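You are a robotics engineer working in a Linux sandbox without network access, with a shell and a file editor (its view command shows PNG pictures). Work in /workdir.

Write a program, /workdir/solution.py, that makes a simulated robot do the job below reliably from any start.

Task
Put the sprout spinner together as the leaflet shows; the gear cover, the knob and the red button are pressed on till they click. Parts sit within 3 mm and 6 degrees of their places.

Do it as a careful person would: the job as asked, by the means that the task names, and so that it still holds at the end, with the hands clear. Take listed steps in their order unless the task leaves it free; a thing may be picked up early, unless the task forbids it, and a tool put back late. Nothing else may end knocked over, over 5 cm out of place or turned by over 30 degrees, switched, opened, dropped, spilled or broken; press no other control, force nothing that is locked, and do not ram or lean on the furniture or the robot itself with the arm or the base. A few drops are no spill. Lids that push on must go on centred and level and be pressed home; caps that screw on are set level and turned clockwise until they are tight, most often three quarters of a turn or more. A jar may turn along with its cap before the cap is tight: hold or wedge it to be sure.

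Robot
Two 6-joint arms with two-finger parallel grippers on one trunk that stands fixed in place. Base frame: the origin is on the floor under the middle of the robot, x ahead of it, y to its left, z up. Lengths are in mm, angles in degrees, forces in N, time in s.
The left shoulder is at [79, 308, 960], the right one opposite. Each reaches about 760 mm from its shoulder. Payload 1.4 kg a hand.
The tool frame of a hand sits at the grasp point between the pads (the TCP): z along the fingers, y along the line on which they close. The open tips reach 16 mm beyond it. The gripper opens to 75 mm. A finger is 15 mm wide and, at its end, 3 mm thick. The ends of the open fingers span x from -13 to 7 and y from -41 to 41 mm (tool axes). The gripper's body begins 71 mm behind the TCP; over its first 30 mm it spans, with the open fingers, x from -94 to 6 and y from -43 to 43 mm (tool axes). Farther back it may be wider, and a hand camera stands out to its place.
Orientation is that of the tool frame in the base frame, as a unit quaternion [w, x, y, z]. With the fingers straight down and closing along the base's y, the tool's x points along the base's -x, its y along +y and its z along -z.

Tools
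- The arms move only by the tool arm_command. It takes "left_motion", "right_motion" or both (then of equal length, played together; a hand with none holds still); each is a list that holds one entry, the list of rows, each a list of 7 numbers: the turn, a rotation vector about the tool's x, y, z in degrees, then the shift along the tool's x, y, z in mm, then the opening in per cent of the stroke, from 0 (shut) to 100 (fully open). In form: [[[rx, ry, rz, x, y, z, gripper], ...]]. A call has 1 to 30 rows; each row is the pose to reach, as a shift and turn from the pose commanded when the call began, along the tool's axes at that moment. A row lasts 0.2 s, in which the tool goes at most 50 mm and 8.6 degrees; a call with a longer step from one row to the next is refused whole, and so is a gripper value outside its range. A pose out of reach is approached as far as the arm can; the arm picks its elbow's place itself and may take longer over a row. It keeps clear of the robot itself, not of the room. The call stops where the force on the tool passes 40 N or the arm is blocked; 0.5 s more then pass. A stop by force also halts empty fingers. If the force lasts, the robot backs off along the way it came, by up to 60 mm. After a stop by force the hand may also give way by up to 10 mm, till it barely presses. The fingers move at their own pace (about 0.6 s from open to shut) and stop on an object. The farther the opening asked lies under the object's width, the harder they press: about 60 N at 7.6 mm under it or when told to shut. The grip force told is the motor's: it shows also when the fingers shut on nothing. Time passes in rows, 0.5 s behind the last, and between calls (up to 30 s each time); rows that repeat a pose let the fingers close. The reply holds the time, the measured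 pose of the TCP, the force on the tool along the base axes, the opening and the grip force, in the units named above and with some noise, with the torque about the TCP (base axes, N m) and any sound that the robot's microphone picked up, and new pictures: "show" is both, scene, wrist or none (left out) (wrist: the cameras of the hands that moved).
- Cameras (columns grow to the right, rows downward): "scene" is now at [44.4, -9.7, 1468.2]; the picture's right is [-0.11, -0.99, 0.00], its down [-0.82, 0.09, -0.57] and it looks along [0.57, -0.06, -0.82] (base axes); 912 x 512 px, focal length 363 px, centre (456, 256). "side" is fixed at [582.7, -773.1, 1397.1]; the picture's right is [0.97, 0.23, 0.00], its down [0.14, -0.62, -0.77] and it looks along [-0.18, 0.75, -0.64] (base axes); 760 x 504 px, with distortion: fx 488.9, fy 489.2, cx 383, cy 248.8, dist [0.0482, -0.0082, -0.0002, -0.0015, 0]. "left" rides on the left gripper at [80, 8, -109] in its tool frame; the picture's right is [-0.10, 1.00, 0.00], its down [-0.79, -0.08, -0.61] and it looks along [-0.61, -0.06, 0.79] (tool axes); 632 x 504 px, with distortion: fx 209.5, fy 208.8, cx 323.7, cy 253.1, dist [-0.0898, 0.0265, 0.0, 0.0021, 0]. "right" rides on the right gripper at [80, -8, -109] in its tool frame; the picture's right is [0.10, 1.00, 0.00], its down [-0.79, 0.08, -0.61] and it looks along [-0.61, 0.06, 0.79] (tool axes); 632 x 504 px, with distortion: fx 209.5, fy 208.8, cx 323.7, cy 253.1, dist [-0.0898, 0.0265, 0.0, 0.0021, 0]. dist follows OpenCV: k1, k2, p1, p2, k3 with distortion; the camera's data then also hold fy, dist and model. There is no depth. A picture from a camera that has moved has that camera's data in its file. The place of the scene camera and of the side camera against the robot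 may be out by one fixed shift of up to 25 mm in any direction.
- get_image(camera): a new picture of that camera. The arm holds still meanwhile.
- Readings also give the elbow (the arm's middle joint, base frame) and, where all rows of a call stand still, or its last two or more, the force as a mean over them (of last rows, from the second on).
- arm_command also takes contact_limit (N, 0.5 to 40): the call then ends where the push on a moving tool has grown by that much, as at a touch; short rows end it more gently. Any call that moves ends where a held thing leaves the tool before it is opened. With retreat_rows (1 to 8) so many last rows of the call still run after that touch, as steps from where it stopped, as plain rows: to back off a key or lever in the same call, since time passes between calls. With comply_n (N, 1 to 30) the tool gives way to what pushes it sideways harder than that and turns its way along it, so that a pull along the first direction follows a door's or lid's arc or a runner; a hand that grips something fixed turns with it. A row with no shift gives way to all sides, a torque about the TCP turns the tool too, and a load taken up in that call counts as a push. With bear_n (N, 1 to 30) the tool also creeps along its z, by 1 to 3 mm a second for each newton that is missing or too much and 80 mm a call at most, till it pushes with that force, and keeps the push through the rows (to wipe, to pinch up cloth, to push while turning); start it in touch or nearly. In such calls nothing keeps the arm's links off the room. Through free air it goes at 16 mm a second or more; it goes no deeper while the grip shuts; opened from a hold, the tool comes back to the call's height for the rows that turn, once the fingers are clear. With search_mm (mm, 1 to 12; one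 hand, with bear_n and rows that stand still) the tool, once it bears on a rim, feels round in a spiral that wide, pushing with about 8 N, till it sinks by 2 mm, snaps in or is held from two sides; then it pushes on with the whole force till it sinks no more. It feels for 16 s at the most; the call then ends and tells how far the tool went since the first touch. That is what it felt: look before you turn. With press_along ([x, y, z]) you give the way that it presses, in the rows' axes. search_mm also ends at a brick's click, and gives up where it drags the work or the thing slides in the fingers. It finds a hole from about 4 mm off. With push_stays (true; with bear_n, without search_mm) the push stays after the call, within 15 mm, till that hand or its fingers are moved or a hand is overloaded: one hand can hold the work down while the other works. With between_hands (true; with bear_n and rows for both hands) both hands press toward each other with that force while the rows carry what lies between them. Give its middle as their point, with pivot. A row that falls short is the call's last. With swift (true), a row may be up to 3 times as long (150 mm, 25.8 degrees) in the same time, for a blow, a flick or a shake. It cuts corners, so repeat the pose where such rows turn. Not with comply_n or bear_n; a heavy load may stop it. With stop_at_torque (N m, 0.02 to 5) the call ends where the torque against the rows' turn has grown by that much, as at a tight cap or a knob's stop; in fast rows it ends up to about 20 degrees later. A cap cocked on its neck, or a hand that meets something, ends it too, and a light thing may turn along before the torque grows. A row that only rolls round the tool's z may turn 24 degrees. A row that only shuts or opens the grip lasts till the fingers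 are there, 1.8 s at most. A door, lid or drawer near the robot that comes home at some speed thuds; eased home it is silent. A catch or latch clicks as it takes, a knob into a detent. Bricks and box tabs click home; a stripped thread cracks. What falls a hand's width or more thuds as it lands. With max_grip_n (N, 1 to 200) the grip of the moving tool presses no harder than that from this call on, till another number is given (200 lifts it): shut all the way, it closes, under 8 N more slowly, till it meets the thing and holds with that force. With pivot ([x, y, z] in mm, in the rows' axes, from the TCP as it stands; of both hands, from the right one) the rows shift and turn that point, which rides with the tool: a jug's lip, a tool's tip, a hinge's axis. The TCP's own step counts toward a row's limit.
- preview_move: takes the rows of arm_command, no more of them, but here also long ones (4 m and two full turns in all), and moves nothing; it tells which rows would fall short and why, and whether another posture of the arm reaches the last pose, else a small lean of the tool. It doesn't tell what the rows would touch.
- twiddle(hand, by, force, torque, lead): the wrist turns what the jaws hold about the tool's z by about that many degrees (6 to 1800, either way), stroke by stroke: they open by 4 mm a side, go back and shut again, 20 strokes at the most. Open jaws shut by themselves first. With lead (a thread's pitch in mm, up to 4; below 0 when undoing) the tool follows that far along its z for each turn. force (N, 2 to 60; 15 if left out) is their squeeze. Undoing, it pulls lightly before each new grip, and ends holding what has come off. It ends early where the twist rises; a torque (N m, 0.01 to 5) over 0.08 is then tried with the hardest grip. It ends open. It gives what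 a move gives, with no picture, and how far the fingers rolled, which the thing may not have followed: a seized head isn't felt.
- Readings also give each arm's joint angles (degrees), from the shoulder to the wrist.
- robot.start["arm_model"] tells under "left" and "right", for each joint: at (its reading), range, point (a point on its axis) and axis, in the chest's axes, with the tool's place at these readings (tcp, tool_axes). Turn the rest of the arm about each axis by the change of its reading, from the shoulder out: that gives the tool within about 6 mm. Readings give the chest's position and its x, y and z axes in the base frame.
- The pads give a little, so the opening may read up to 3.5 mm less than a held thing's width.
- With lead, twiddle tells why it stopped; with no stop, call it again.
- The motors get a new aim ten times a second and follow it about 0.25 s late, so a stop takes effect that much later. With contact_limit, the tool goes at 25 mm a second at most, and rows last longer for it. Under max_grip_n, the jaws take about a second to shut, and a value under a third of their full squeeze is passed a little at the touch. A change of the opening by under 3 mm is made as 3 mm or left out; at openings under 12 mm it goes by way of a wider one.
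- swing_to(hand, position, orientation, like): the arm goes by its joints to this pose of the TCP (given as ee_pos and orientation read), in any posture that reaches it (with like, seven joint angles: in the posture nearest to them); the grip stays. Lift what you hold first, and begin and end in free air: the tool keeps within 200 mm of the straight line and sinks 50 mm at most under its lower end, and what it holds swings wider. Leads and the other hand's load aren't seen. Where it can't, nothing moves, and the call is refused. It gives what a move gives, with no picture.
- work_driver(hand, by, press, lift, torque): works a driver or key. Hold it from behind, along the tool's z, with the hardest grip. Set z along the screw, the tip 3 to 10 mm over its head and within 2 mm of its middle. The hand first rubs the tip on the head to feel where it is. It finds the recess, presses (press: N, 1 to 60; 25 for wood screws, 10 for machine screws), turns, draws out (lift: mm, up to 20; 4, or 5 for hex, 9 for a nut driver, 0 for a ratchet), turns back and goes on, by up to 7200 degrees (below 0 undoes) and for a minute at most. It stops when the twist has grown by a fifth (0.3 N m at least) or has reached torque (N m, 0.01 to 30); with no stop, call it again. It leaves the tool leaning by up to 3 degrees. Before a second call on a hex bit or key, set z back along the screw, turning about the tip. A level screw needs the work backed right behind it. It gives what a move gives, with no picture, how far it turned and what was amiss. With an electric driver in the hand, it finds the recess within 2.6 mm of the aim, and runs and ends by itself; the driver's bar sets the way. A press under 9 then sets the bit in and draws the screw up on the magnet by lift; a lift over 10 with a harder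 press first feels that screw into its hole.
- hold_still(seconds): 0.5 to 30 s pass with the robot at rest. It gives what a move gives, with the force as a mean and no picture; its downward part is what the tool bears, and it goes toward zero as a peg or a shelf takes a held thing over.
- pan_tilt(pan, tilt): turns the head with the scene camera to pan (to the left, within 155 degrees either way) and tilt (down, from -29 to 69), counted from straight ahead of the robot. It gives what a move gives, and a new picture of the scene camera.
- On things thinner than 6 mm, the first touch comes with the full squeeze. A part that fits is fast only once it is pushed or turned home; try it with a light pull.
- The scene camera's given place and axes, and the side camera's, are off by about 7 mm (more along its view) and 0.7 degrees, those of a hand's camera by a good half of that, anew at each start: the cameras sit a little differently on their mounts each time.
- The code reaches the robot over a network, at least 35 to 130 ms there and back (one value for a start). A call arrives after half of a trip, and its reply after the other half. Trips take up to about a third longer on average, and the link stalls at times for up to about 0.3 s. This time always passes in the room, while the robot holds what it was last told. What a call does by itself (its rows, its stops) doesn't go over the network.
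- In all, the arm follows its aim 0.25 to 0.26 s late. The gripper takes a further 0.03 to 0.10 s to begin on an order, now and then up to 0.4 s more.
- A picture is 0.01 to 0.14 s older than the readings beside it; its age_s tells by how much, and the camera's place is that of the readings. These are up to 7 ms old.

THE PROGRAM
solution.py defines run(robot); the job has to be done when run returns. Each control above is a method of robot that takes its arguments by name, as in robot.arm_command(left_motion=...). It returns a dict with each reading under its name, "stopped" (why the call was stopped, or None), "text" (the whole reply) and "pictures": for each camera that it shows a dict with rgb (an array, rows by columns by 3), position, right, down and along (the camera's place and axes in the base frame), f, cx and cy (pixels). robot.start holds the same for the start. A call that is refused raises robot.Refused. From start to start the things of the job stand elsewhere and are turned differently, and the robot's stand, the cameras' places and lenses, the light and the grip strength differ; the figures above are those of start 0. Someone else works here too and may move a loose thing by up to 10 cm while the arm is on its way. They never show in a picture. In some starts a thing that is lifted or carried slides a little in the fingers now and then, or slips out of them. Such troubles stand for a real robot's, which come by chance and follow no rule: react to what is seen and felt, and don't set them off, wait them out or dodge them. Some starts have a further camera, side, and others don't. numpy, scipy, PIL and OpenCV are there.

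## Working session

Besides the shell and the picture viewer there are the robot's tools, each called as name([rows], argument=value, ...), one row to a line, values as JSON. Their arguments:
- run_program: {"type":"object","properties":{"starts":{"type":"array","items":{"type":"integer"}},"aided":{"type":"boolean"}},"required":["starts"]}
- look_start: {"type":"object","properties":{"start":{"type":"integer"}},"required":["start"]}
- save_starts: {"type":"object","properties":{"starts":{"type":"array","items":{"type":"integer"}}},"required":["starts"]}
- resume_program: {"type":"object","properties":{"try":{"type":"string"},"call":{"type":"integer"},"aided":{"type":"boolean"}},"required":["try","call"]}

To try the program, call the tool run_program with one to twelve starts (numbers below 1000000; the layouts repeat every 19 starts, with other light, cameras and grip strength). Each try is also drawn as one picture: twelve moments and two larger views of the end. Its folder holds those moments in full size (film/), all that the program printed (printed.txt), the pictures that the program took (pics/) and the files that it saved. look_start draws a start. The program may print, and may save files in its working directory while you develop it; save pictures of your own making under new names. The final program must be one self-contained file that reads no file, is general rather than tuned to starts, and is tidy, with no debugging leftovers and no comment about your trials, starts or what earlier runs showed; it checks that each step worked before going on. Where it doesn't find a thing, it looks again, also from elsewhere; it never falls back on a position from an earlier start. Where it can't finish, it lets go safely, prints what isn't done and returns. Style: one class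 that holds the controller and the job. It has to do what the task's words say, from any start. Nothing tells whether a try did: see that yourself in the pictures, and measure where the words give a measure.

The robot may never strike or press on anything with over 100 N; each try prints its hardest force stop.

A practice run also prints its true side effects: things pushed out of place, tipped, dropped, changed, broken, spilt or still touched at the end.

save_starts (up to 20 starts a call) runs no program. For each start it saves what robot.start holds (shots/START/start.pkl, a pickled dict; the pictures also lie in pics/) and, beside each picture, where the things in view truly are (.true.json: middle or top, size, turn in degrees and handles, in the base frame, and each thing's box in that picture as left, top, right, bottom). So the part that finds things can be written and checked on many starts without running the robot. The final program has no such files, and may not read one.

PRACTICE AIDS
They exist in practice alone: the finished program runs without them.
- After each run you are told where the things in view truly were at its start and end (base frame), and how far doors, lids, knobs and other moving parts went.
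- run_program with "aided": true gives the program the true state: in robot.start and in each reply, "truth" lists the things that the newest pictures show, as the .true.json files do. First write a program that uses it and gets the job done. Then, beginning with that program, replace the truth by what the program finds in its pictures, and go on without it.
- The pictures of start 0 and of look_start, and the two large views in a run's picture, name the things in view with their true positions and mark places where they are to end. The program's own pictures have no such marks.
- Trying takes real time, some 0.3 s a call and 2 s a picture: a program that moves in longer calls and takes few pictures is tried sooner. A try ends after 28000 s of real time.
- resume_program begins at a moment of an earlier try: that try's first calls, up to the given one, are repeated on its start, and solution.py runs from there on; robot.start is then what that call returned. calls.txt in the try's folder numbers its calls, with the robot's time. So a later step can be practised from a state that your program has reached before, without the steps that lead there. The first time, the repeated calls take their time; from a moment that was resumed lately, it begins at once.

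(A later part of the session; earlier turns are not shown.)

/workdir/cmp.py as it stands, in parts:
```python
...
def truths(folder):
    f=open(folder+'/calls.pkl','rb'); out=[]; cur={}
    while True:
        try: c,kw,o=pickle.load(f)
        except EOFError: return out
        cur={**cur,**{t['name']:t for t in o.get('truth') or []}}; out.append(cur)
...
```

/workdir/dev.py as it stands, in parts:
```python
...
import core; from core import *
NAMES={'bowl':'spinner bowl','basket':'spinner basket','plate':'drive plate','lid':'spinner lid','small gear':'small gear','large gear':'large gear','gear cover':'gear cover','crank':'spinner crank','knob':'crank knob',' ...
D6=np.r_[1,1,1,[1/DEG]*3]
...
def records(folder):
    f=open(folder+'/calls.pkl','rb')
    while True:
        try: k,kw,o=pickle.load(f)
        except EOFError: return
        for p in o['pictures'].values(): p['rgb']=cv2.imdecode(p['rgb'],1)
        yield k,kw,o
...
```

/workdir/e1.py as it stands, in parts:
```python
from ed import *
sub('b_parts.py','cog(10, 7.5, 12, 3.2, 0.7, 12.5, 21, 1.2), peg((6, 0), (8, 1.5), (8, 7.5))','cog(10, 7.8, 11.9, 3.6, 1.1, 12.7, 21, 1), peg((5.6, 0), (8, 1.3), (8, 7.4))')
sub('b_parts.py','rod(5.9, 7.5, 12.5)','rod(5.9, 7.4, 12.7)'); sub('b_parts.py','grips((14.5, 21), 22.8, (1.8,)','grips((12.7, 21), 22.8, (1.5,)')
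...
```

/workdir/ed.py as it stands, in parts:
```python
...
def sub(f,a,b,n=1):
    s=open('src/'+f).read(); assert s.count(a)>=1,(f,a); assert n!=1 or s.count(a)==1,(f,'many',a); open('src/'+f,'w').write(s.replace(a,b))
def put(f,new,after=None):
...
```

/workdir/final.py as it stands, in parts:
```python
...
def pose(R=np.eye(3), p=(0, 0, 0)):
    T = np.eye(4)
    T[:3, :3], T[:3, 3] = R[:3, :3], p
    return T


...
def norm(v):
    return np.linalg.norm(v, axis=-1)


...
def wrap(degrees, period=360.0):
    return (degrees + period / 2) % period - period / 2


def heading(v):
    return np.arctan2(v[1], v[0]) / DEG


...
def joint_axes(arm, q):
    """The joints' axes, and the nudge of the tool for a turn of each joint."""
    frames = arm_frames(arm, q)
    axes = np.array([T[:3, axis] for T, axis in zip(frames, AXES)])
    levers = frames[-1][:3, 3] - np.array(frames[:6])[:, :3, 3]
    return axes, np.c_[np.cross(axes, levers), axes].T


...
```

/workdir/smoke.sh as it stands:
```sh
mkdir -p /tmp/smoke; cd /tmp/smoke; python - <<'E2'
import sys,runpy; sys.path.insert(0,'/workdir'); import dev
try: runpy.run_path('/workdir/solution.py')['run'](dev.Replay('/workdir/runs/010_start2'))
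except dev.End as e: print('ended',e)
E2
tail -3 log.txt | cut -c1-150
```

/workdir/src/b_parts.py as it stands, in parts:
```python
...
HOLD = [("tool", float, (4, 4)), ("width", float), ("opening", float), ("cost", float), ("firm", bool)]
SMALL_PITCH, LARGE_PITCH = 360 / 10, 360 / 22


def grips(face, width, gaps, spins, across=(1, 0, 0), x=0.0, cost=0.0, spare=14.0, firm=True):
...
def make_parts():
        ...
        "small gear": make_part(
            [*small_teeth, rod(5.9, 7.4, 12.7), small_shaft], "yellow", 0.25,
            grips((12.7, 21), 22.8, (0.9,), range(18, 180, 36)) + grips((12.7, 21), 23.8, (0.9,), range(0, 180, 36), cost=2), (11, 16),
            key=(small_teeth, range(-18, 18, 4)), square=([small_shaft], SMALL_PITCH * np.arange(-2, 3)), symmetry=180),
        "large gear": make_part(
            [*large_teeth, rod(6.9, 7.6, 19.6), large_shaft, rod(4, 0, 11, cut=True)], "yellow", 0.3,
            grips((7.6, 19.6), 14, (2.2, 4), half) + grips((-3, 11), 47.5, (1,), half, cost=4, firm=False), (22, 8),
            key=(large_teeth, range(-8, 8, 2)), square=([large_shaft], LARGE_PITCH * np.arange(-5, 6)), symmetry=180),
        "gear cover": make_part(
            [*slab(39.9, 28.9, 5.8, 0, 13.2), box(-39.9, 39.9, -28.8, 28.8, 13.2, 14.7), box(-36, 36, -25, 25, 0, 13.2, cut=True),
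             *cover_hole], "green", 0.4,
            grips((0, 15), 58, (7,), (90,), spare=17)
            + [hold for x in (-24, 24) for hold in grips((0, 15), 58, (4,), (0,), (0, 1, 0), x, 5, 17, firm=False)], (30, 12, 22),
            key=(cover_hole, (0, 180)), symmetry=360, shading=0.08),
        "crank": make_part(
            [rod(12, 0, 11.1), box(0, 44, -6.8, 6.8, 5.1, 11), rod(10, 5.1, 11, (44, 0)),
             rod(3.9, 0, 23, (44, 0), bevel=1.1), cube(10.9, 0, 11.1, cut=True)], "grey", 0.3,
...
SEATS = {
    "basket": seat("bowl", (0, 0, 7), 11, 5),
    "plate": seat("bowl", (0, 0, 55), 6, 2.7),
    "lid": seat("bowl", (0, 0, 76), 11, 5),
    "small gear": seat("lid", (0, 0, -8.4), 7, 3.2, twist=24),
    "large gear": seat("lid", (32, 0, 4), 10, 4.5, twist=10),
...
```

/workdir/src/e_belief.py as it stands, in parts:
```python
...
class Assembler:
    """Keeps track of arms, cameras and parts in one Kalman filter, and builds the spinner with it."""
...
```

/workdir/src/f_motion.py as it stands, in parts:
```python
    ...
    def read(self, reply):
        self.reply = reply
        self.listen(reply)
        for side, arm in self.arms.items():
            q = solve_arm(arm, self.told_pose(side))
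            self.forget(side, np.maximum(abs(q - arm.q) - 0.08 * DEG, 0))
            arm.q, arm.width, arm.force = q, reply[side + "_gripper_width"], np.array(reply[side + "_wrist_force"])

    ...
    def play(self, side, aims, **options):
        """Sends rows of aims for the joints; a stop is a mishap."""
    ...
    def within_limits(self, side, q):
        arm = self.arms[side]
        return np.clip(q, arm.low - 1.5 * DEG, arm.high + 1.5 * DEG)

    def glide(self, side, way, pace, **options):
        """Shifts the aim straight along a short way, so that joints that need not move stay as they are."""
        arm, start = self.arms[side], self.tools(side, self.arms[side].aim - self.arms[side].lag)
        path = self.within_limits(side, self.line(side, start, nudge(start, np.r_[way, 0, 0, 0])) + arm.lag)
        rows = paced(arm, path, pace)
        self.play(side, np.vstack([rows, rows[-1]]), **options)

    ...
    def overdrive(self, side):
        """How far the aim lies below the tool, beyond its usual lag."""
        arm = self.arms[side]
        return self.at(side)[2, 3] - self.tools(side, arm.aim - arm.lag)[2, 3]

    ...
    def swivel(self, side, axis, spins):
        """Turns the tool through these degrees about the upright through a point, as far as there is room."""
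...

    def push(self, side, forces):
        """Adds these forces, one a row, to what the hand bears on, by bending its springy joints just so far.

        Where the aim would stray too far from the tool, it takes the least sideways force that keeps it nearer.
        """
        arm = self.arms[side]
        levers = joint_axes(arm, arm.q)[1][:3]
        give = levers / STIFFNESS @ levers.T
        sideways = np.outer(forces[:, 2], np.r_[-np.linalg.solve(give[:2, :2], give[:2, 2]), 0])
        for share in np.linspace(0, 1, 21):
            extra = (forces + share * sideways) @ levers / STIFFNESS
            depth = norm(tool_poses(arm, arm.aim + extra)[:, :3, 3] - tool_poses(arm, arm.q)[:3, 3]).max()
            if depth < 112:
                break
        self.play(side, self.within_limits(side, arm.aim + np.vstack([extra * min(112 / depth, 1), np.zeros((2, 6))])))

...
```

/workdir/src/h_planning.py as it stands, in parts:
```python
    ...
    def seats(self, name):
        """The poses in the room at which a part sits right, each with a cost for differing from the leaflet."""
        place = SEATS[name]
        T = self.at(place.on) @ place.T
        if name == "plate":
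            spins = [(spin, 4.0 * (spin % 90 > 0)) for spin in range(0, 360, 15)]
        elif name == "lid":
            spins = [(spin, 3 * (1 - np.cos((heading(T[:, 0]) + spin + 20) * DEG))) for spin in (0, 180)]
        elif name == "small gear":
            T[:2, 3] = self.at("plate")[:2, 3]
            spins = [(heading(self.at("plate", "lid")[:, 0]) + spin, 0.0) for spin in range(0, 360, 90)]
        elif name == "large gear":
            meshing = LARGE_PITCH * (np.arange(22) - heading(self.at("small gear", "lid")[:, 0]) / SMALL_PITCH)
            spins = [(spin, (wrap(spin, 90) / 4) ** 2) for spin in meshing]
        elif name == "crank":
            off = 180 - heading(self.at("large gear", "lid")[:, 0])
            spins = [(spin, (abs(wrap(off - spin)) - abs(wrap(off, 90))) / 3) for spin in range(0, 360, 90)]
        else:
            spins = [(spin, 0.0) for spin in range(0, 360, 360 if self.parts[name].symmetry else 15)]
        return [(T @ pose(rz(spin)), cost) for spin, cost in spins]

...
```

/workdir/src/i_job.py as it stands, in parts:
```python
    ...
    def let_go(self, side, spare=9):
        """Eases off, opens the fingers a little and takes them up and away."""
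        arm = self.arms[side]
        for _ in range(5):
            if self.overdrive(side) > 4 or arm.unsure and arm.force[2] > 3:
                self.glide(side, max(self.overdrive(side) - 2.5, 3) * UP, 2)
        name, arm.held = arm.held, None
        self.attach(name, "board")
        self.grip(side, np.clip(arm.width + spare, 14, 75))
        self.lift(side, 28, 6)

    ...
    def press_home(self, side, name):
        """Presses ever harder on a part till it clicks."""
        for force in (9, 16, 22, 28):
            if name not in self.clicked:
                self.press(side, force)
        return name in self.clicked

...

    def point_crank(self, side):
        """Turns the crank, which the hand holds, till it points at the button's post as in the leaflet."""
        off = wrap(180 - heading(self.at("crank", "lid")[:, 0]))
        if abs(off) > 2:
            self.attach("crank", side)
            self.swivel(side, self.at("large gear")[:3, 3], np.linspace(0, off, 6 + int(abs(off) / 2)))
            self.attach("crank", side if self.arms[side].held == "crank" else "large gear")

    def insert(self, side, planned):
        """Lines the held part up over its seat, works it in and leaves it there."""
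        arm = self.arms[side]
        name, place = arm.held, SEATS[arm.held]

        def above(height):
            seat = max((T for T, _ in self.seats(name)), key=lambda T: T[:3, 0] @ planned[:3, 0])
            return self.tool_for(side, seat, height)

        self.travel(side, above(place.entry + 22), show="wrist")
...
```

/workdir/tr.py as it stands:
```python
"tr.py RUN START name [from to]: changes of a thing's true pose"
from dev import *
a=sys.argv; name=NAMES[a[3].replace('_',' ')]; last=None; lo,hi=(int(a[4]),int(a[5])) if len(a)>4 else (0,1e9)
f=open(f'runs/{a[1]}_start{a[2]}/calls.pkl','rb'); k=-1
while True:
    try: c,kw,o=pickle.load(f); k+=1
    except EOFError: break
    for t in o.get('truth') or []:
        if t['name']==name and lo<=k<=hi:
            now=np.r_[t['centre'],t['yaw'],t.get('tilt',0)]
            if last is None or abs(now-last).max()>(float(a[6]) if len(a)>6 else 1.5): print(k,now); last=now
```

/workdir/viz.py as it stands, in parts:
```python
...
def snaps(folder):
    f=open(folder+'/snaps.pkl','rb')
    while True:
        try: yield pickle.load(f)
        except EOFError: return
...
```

```bash
cd /workdir && python - <<'E'
from ed import *
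put('f_motion.py','''    def push(self, side, forces):
        """Adds these forces, one a row, to what the hand bears on, by bending its springy joints just so far."""
        arm = self.arms[side]
        extra = forces @ joint_axes(arm, arm.q)[1][:3] / STIFFNESS
        self.play(side, self.within_limits(side, arm.aim + np.vstack([extra, np.zeros((2, 6))])))
''')
sub('i_job.py',"for force in (9, 16, 22, 28):","for force in (9, 15, 21, 24.5):")
E
(timeout 560 python tsim.py 0 1 2 3 4 5 6 7 8 9 > a.out 2>&1 &  timeout 560 python tsim.py 10 11 12 13 14 15 16 17 18 > b.out 2>&1; wait); cut -c1-260 a.out b.out | sed 's/ @.*basket/ basket/' | head -60
```

```text
0 bowl:r1>t0 basket:l4 plate:l0 lid:r6 small g:r0 large g:r0 gear co:l1 crank:r1 knob:r1 button:l0>t0 button:l0>t0 button:l0>t0 button:l0>t0 button:l0>t0 button:l0>t0 button:l0>t0 button:l0>t0 button:l0>t0 button:l0>t0 button:l0>t0 butt
1 small g:r1>t0 bowl:r0>t0 basket:l3 plate:l0 lid:r0 small g:r0 large g:r0 gear co:r4 crank:r0 knob:r0 button:l1 13s
2 gear co:l2>t0 bowl:l0>t0 basket:l1 plate:l0 lid:r1 small g:l0 large g:r0 gear co:l0 crank:r0 knob:r0 button:l0 14s
3 gear co:l1>t0 small g:l1>t0 bowl:l0>t0 basket:l3 plate:l0 lid:r1 small g:l0 large g:r1 gear co:l1 crank:r1 knob:r0 button:l0 14s
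4 small g:l1>t0 gear co:l4>t0 bowl:r0>t0 basket:l7 plate:l0 lid:r0 small g:l0 large g:r1 gear co:l3>t0 gear co:l1 crank:r1 knob:r0 button:l1 15s
5 gear co:l2>t0 bowl:r0>t0 basket:l4 plate:l0 lid:r4 small g:r0 large g:r0 gear co:l4 crank:r0 knob:r0 button:l4 12s
6 gear co:l2>t0 bowl:r0>t0 basket:l4 plate:l0 lid:r1 small g:l4 large g:r0 gear co:l1 crank:r0 knob:r0 button:l3 10s
7 gear co:l1>t0 bowl:l0>t0 basket:l3 plate:l0 lid:r1 small g:r0 large g:r1 gear co:l0 crank:r2 knob:r0 button:l1 12s
8 gear co:l0>t0 small g:r1>t0 bowl:l2>t0 basket:l5 plate:l0 lid:r2 small g:r0 large g:r1 gear co:l1>t0 gear co:l1 crank:r1>t0 crank:r1 knob:r1 button:l3 17s
9 gear co:l2>t0 bowl:r0>t0 basket:l4 plate:l0 lid:r1 small g:r0 large g:r0 gear co:l0 crank:r1 knob:r0 button:l1 11s
10 bowl:l1>t0 basket:l5 plate:l0 lid:r1 small g:r1 large g:r1 gear co:l2>t0 gear co:l1 crank:r1 knob:r1 button:l3 12s
11 gear co:l1>t0 small g:r1>t0 bowl:l2>t0 basket:l4 plate:l0 lid:r0 small g:r0 large g:r1 gear co:l1 crank:r1>t0 crank:r1 knob:r1 button:l3 16s
12 gear co:l1>t0 bowl:r0>t0 basket:l4 plate:l0 lid:r1 small g:r0 large g:r0 gear co:l1 crank:r1 knob:r0 button:l1 11s
13 gear co:l1>t0 bowl:l2>t0 basket:l5 plate:l0 lid:r0 small g:r0 large g:r1 gear co:l1 crank:r1>t0 crank:r1 knob:r1 button:l4 14s
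14 bowl:l0>t0 basket:l0 plate:l0 lid:r2 small g:r0 large g:r0 gear co:l0 crank:r1 knob:r1 button:l0 11s
15 gear co:l1>t0 bowl:l0>t0 basket:l0 plate:l0 lid:r3 small g:r0 large g:r0 gear co:l0 crank:r0 knob:r0 button:l0 13s
16 gear co:l1>t0 bowl:l0>t0 basket:l1 plate:l0 lid:r2 small g:r0 large g:r0 gear co:r1 crank:r0 knob:r0 button:l0 15s
17 gear co:l0>t0 small g:r1>t0 bowl:l2>t0 basket:l5 plate:l0 lid:r0 small g:r0 large g:r1 gear co:l1>t0 gear co:l1 crank:r59>t45 crank:r7>t0 crank:r1 knob:r1 button:l3 22s
18 bowl:l0>t0 basket:l0 plate:l0 lid:r1 small g:l0 large g:r0 gear co:l0 crank:r0 knob:r6 button:l0 11s
```

```bash
cd /workdir && cat > t45.py <<'E'
from viz import *
exec(open('cmp.py').read().split('rows={}')[0])
for s in (40,24,26,33,55,56,65,32):
    folder=f'runs/021_start{s}'; Tr=truths(folder); A=Assembler(Record(start=next(records(folder))[2])); out=[]; last=None
    for sn in snaps(folder):
        for k,v in sn['state'].items(): setattr(A,k,v)
        if 'gear cover' not in A.placed or 'crank' not in A.known: continue
        t=Tr[sn['n']]
        if norm(np.subtract(t['spinner crank']['centre'],t['spinner lid']['centre'])[:2])>30: continue
        now=round(wrap(heading(A.at('crank','lid')[:,0])-180)),round(wrap(t['spinner crank']['yaw']-t['spinner lid']['yaw']-180))
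        held=[a.held for a in A.arms.values() if a.held]
        if now!=last: out.append('%s%s%d/%d'%(len(A.placed),held[0][0] if held else '-',*now))
        last=now
    print(s,' '.join(out)[:260],'END',round(wrap(Tr[-1]['spinner crank']['yaw']-Tr[-1]['spinner lid']['yaw']-180)))
E
python t45.py
```

```text
40 6c1/-1 6c0/-1 6c0/-2 6c0/-1 6c0/-2 6-0/-4 7--3/-4 7k-3/-5 8--1/-6 8b-4/-6 8b-5/-6 8b-4/-5 END -5
24 6c2/2 6-0/-1 7--1/-1 8--1/-2 END -2
26 6c-10/-9 6-0/0 7k-1/0 7k-1/-1 8--1/-2 END -2
33 6c-1/-2 7k-1/-3 8--1/-4 END -4
55 6c-8/-11 6c-8/-10 6-0/-2 7--2/-2 7k-2/-3 8--1/-3 END -3
56 6c-11/-10 6c-11/-11 6-0/-4 7--4/-4 7k-4/-5 8-0/-4 8b-3/-3 END -3
65 6c-3/-2 6-0/0 7k0/-1 8-0/-2 END -2
32 6c8/9 6c9/9 6c8/8 6-0/0 7-1/0 8-1/-1 END -1
```

```bash
cd /workdir && python - <<'E'
from ed import *
put('f_motion.py','''    def ease(self, side):
        """Takes back a downward push till the hand barely bears on anything."""
        arm = self.arms[side]
        for _ in range(5):
            if self.overdrive(side) > 4 or arm.unsure and arm.force[2] > 3:
                self.glide(side, max(self.overdrive(side) - 2.5, 3) * UP, 2)
''',after='sink')
sub('i_job.py','''        for _ in range(5):
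            if self.overdrive(side) > 4 or arm.unsure and arm.force[2] > 3:
                self.glide(side, max(self.overdrive(side) - 2.5, 3) * UP, 2)
        name, arm.held''','''        self.ease(side)
        name, arm.held''')
put('i_job.py','''    def point_crank(self, side):
        """Turns the crank, by its hub or its knob, till it points at the button's post as in the leaflet."""
        held, axis = self.arms[side].held, self.at("large gear")[:3, 3]
        self.ease(side)
        if held == "crank":
            off = wrap(180 - heading(self.at("crank", "lid")[:, 0]))
            ends = [0, off + np.copysign(SHAFT_PLAY, off), off - np.copysign(SHAFT_PLAY, off), off]
            self.swivel(side, axis, np.concatenate([np.linspace(a, b, 6 + int(abs(b - a) / 2)) for a, b in zip(ends, ends[1:])]))
            return
        for attempt in range(4):
            off = wrap(180 - heading((self.at("knob", "lid") - SEATS["large gear"].T)[:3, 3]))
            if abs(off) < 2.5 or attempt == 3:
                break
            self.swivel(side, axis, np.linspace(0, off, 6 + int(abs(off) / 2)))
        crank = self.nodes["crank"]
        crank.value = pose(rz(180 - off - heading(self.at("crank", "lid")[:, 0]))) @ crank.value
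''')
sub('b_parts.py','''SMALL_PITCH, LARGE_PITCH = 360 / 10, 360 / 22
''','''SMALL_PITCH, LARGE_PITCH = 360 / 10, 360 / 22
SHAFT_PLAY = 4.8
''')
sub('h_planning.py',"3 * (1 - np.cos((heading(T[:, 0]) + spin + 20) * DEG))","7 * (1 - np.cos((heading(T[:, 0]) + spin + 20) * DEG))")
E
(timeout 560 python tsim.py 0 1 2 3 4 5 6 7 8 9 > a.out 2>&1 &  timeout 560 python tsim.py 10 11 12 13 14 15 16 17 18 > b.out 2>&1; wait); cut -c1-260 a.out b.out | sed 's/^\([0-9]*\) .*@/\1 @/' | head -60; bash smoke.sh
```

```text
0 @518 y-30 basket:l12>t0 basket:l4 plate:l0 lid:r3>t0 lid:r1 small g:r0 large g:r1 gear co:l2>t0 gear co:l2 crank:r2 knob:r0 button:l1 17s
1 @510 y-45 basket:l3 plate:l0 lid:r1 small g:r0 large g:r0 gear co:r4 crank:r0 knob:r0 button:l1 14s
2 @482 y-75 basket:l1 plate:l0 lid:r3 small g:l0 large g:r0 gear co:l0 crank:r0 knob:r0 button:l0 13s
3 @489 y-165 basket:l3 plate:l0 lid:r1 small g:l0 large g:r1 gear co:l1 crank:r1 knob:r0 button:l0 14s
4 @518 y-30 basket:l7 plate:l0 lid:r0 small g:l0 large g:r1 gear co:l3>t0 gear co:l1 crank:r1 knob:r0 button:l1 14s
5 @487 y-90 basket:l4 plate:l0 lid:r9 small g:r0 large g:r0 gear co:l0 crank:r1 knob:r1 button:l0 13s
6 @495 y-75 basket:l4 plate:l0 lid:r3 small g:l4 large g:r0 gear co:l1 crank:r0 knob:r0 button:l3 11s
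7 @489 y-165 basket:l3 plate:l0 lid:r1 small g:r0 large g:r1 gear co:l0 crank:r2 knob:r0 button:l1 11s
8 @519 y-45 basket:l5 plate:l0 lid:r2 small g:r0 large g:r1 gear co:l1>t0 gear co:l1 crank:r1>t0 crank:r1 knob:r1 button:l3 17s
9 @489 y-75 basket:l4 plate:l0 lid:r3 small g:r0 large g:r0 gear co:l0 crank:r1 knob:r0 button:l1 11s
10 @529 y-75 basket:l5 plate:l0 lid:r3 small g:r1 large g:r1 gear co:l2>t0 gear co:l1 crank:r1 knob:r1 button:l3 12s
11 @519 y-45 basket:l4 plate:l0 lid:r1 small g:r0 large g:r1 gear co:l1 crank:r1>t0 crank:r1 knob:r1 button:l3 17s
12 @489 y15 basket:l4 plate:l0 lid:r1 small g:r0 large g:r0 gear co:l1 crank:r1 knob:r0 button:l1 11s
13 @519 y-45 basket:l5 plate:l0 lid:r1 small g:r0 large g:r1 gear co:l1 crank:r1>t0 crank:r1 knob:r1 button:l4 14s
14 @490 y-90 basket:l0 plate:l0 lid:r5 small g:r0 large g:r0 gear co:l0 crank:r1 knob:r1 button:l0 11s
15 @481 y-105 basket:l0 plate:l0 lid:r7 small g:r0 large g:r0 gear co:l0 crank:r0 knob:r0 button:l0 12s
16 @482 y-75 basket:l1 plate:l0 lid:r3 small g:r0 large g:r0 gear co:r1 crank:r0 knob:r0 button:l0 14s
17 @519 y-45 basket:l5 plate:l0 lid:r1 small g:r0 large g:r1 gear co:l1>t0 gear co:l1 crank:r59>t45 crank:r7>t0 crank:r1 knob:r1 button:l3 20s
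18 @473 y-165 basket:l0 plate:l0 lid:r1 small g:l0 large g:r0 gear co:l0 crank:r0 knob:r6 button:l0 11s
ended 15 swing_to
 12    spin bowl [-90 -86 -82  86] [0.15 0.14 0.13 0.12] (530.8 -27.9 754.4 y-90.1 t0.4)
 12 IDENT bowl 0.65 (531.5 -27.6 753.6 y-89.6 t0.1) 2.3s
 12 IDENT crank 0.43 (337.9 -342.8 753.4 y-4.2 t0.0) 0.2s
```

```bash
cd /workdir && ls && cat solution.py && wc -l src/*.py && cat build.py
```

```text
__pycache__
a.out
b.out
ba.py
build.py
chk.py
cmp.py
consts.py
core.py
crop.py
dev.py
dev0.py
dev1.py
e1.py
ed.py
ev.py
final.py
kin.py
lg.sh
lib0.py
m1.py
m2.py
m3.py
m4.py
m5.py
mfit.py
models.py
old
par.json
pics
pv.py
runs
shapes.py
shots
smoke.sh
solution.py
src
src_015
src_018
src_019
src_020
start0
t1.py
t10.py
t11.py
t12.py
t13.py
t14.py
t15.py
t16.py
t17.py
t18.py
t19.py
t2.py
t20.py
t21.py
t22.py
t23.py
t24.py
t25.py
t26.py
t27.py
t28.py
t29.py
t3.py
t30.py
t31.py
t32.py
t33.py
t34.py
t35.py
t36.py
t37.py
t38.py
t39.py
t4.py
t40.py
t41.py
t42.py
t43.py
t44.py
t45.py
t5.py
t6.py
t7.py
t8.py
t9.py
tplan.py
tr.py
tsim.py
ttumble.py
v
vis.py
viz.py
import sys; sys.path.insert(0,'/workdir')
import dev
def run(robot): dev.go(robot)
   270 src/a_geometry.py
   158 src/b_parts.py
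   277 src/c_vision.py
    95 src/d_arm.py
   128 src/e_belief.py
   203 src/f_motion.py
   219 src/g_seeing.py
   213 src/h_planning.py
   458 src/i_job.py
  2021 total
import glob
src=''.join(open(f).read() for f in sorted(glob.glob('/workdir/src/*.py')))
open('/workdir/final.py','w').write(src)
print(len(src.splitlines()),'lines; longest',max(map(len,src.splitlines())))
```

```bash
cd /workdir && bash smoke.sh 2>&1 | tail -3; cp -r src src_022; for s in 67 68 70 72 63 57 62 69 74 75 60 66; do echo -n "$s:$((s%19)) "; done
```

```text
 12    spin bowl [-90 -86 -82  86] [0.15 0.14 0.13 0.12] (530.8 -27.9 754.4 y-90.1 t0.4)
 12 IDENT bowl 0.65 (531.5 -27.6 753.6 y-89.6 t0.1) 2.2s
 12 IDENT crank 0.43 (337.9 -342.8 753.4 y-4.2 t0.0) 0.2s
67:10 68:11 70:13 72:15 63:6 57:0 62:5 69:12 74:17 75:18 60:3 66:9 
```

```bash
cd /workdir && cat smoke.sh; bash smoke.sh 2>&1 | head -20
```

```text
mkdir -p /tmp/smoke; cd /tmp/smoke; python - <<'E2'
import sys,runpy; sys.path.insert(0,'/workdir'); import dev
try: runpy.run_path('/workdir/solution.py')['run'](dev.Replay('/workdir/runs/010_start2'))
except dev.End as e: print('ended',e)
E2
tail -3 log.txt | cut -c1-150
ended 15 swing_to
 12    spin bowl [-90 -86 -82  86] [0.15 0.14 0.13 0.12] (530.8 -27.9 754.4 y-90.1 t0.4)
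 12 IDENT bowl 0.65 (531.5 -27.6 753.6 y-89.6 t0.1) 2.3s
 12 IDENT crank 0.43 (337.9 -342.8 753.4 y-4.2 t0.0) 0.2s
```

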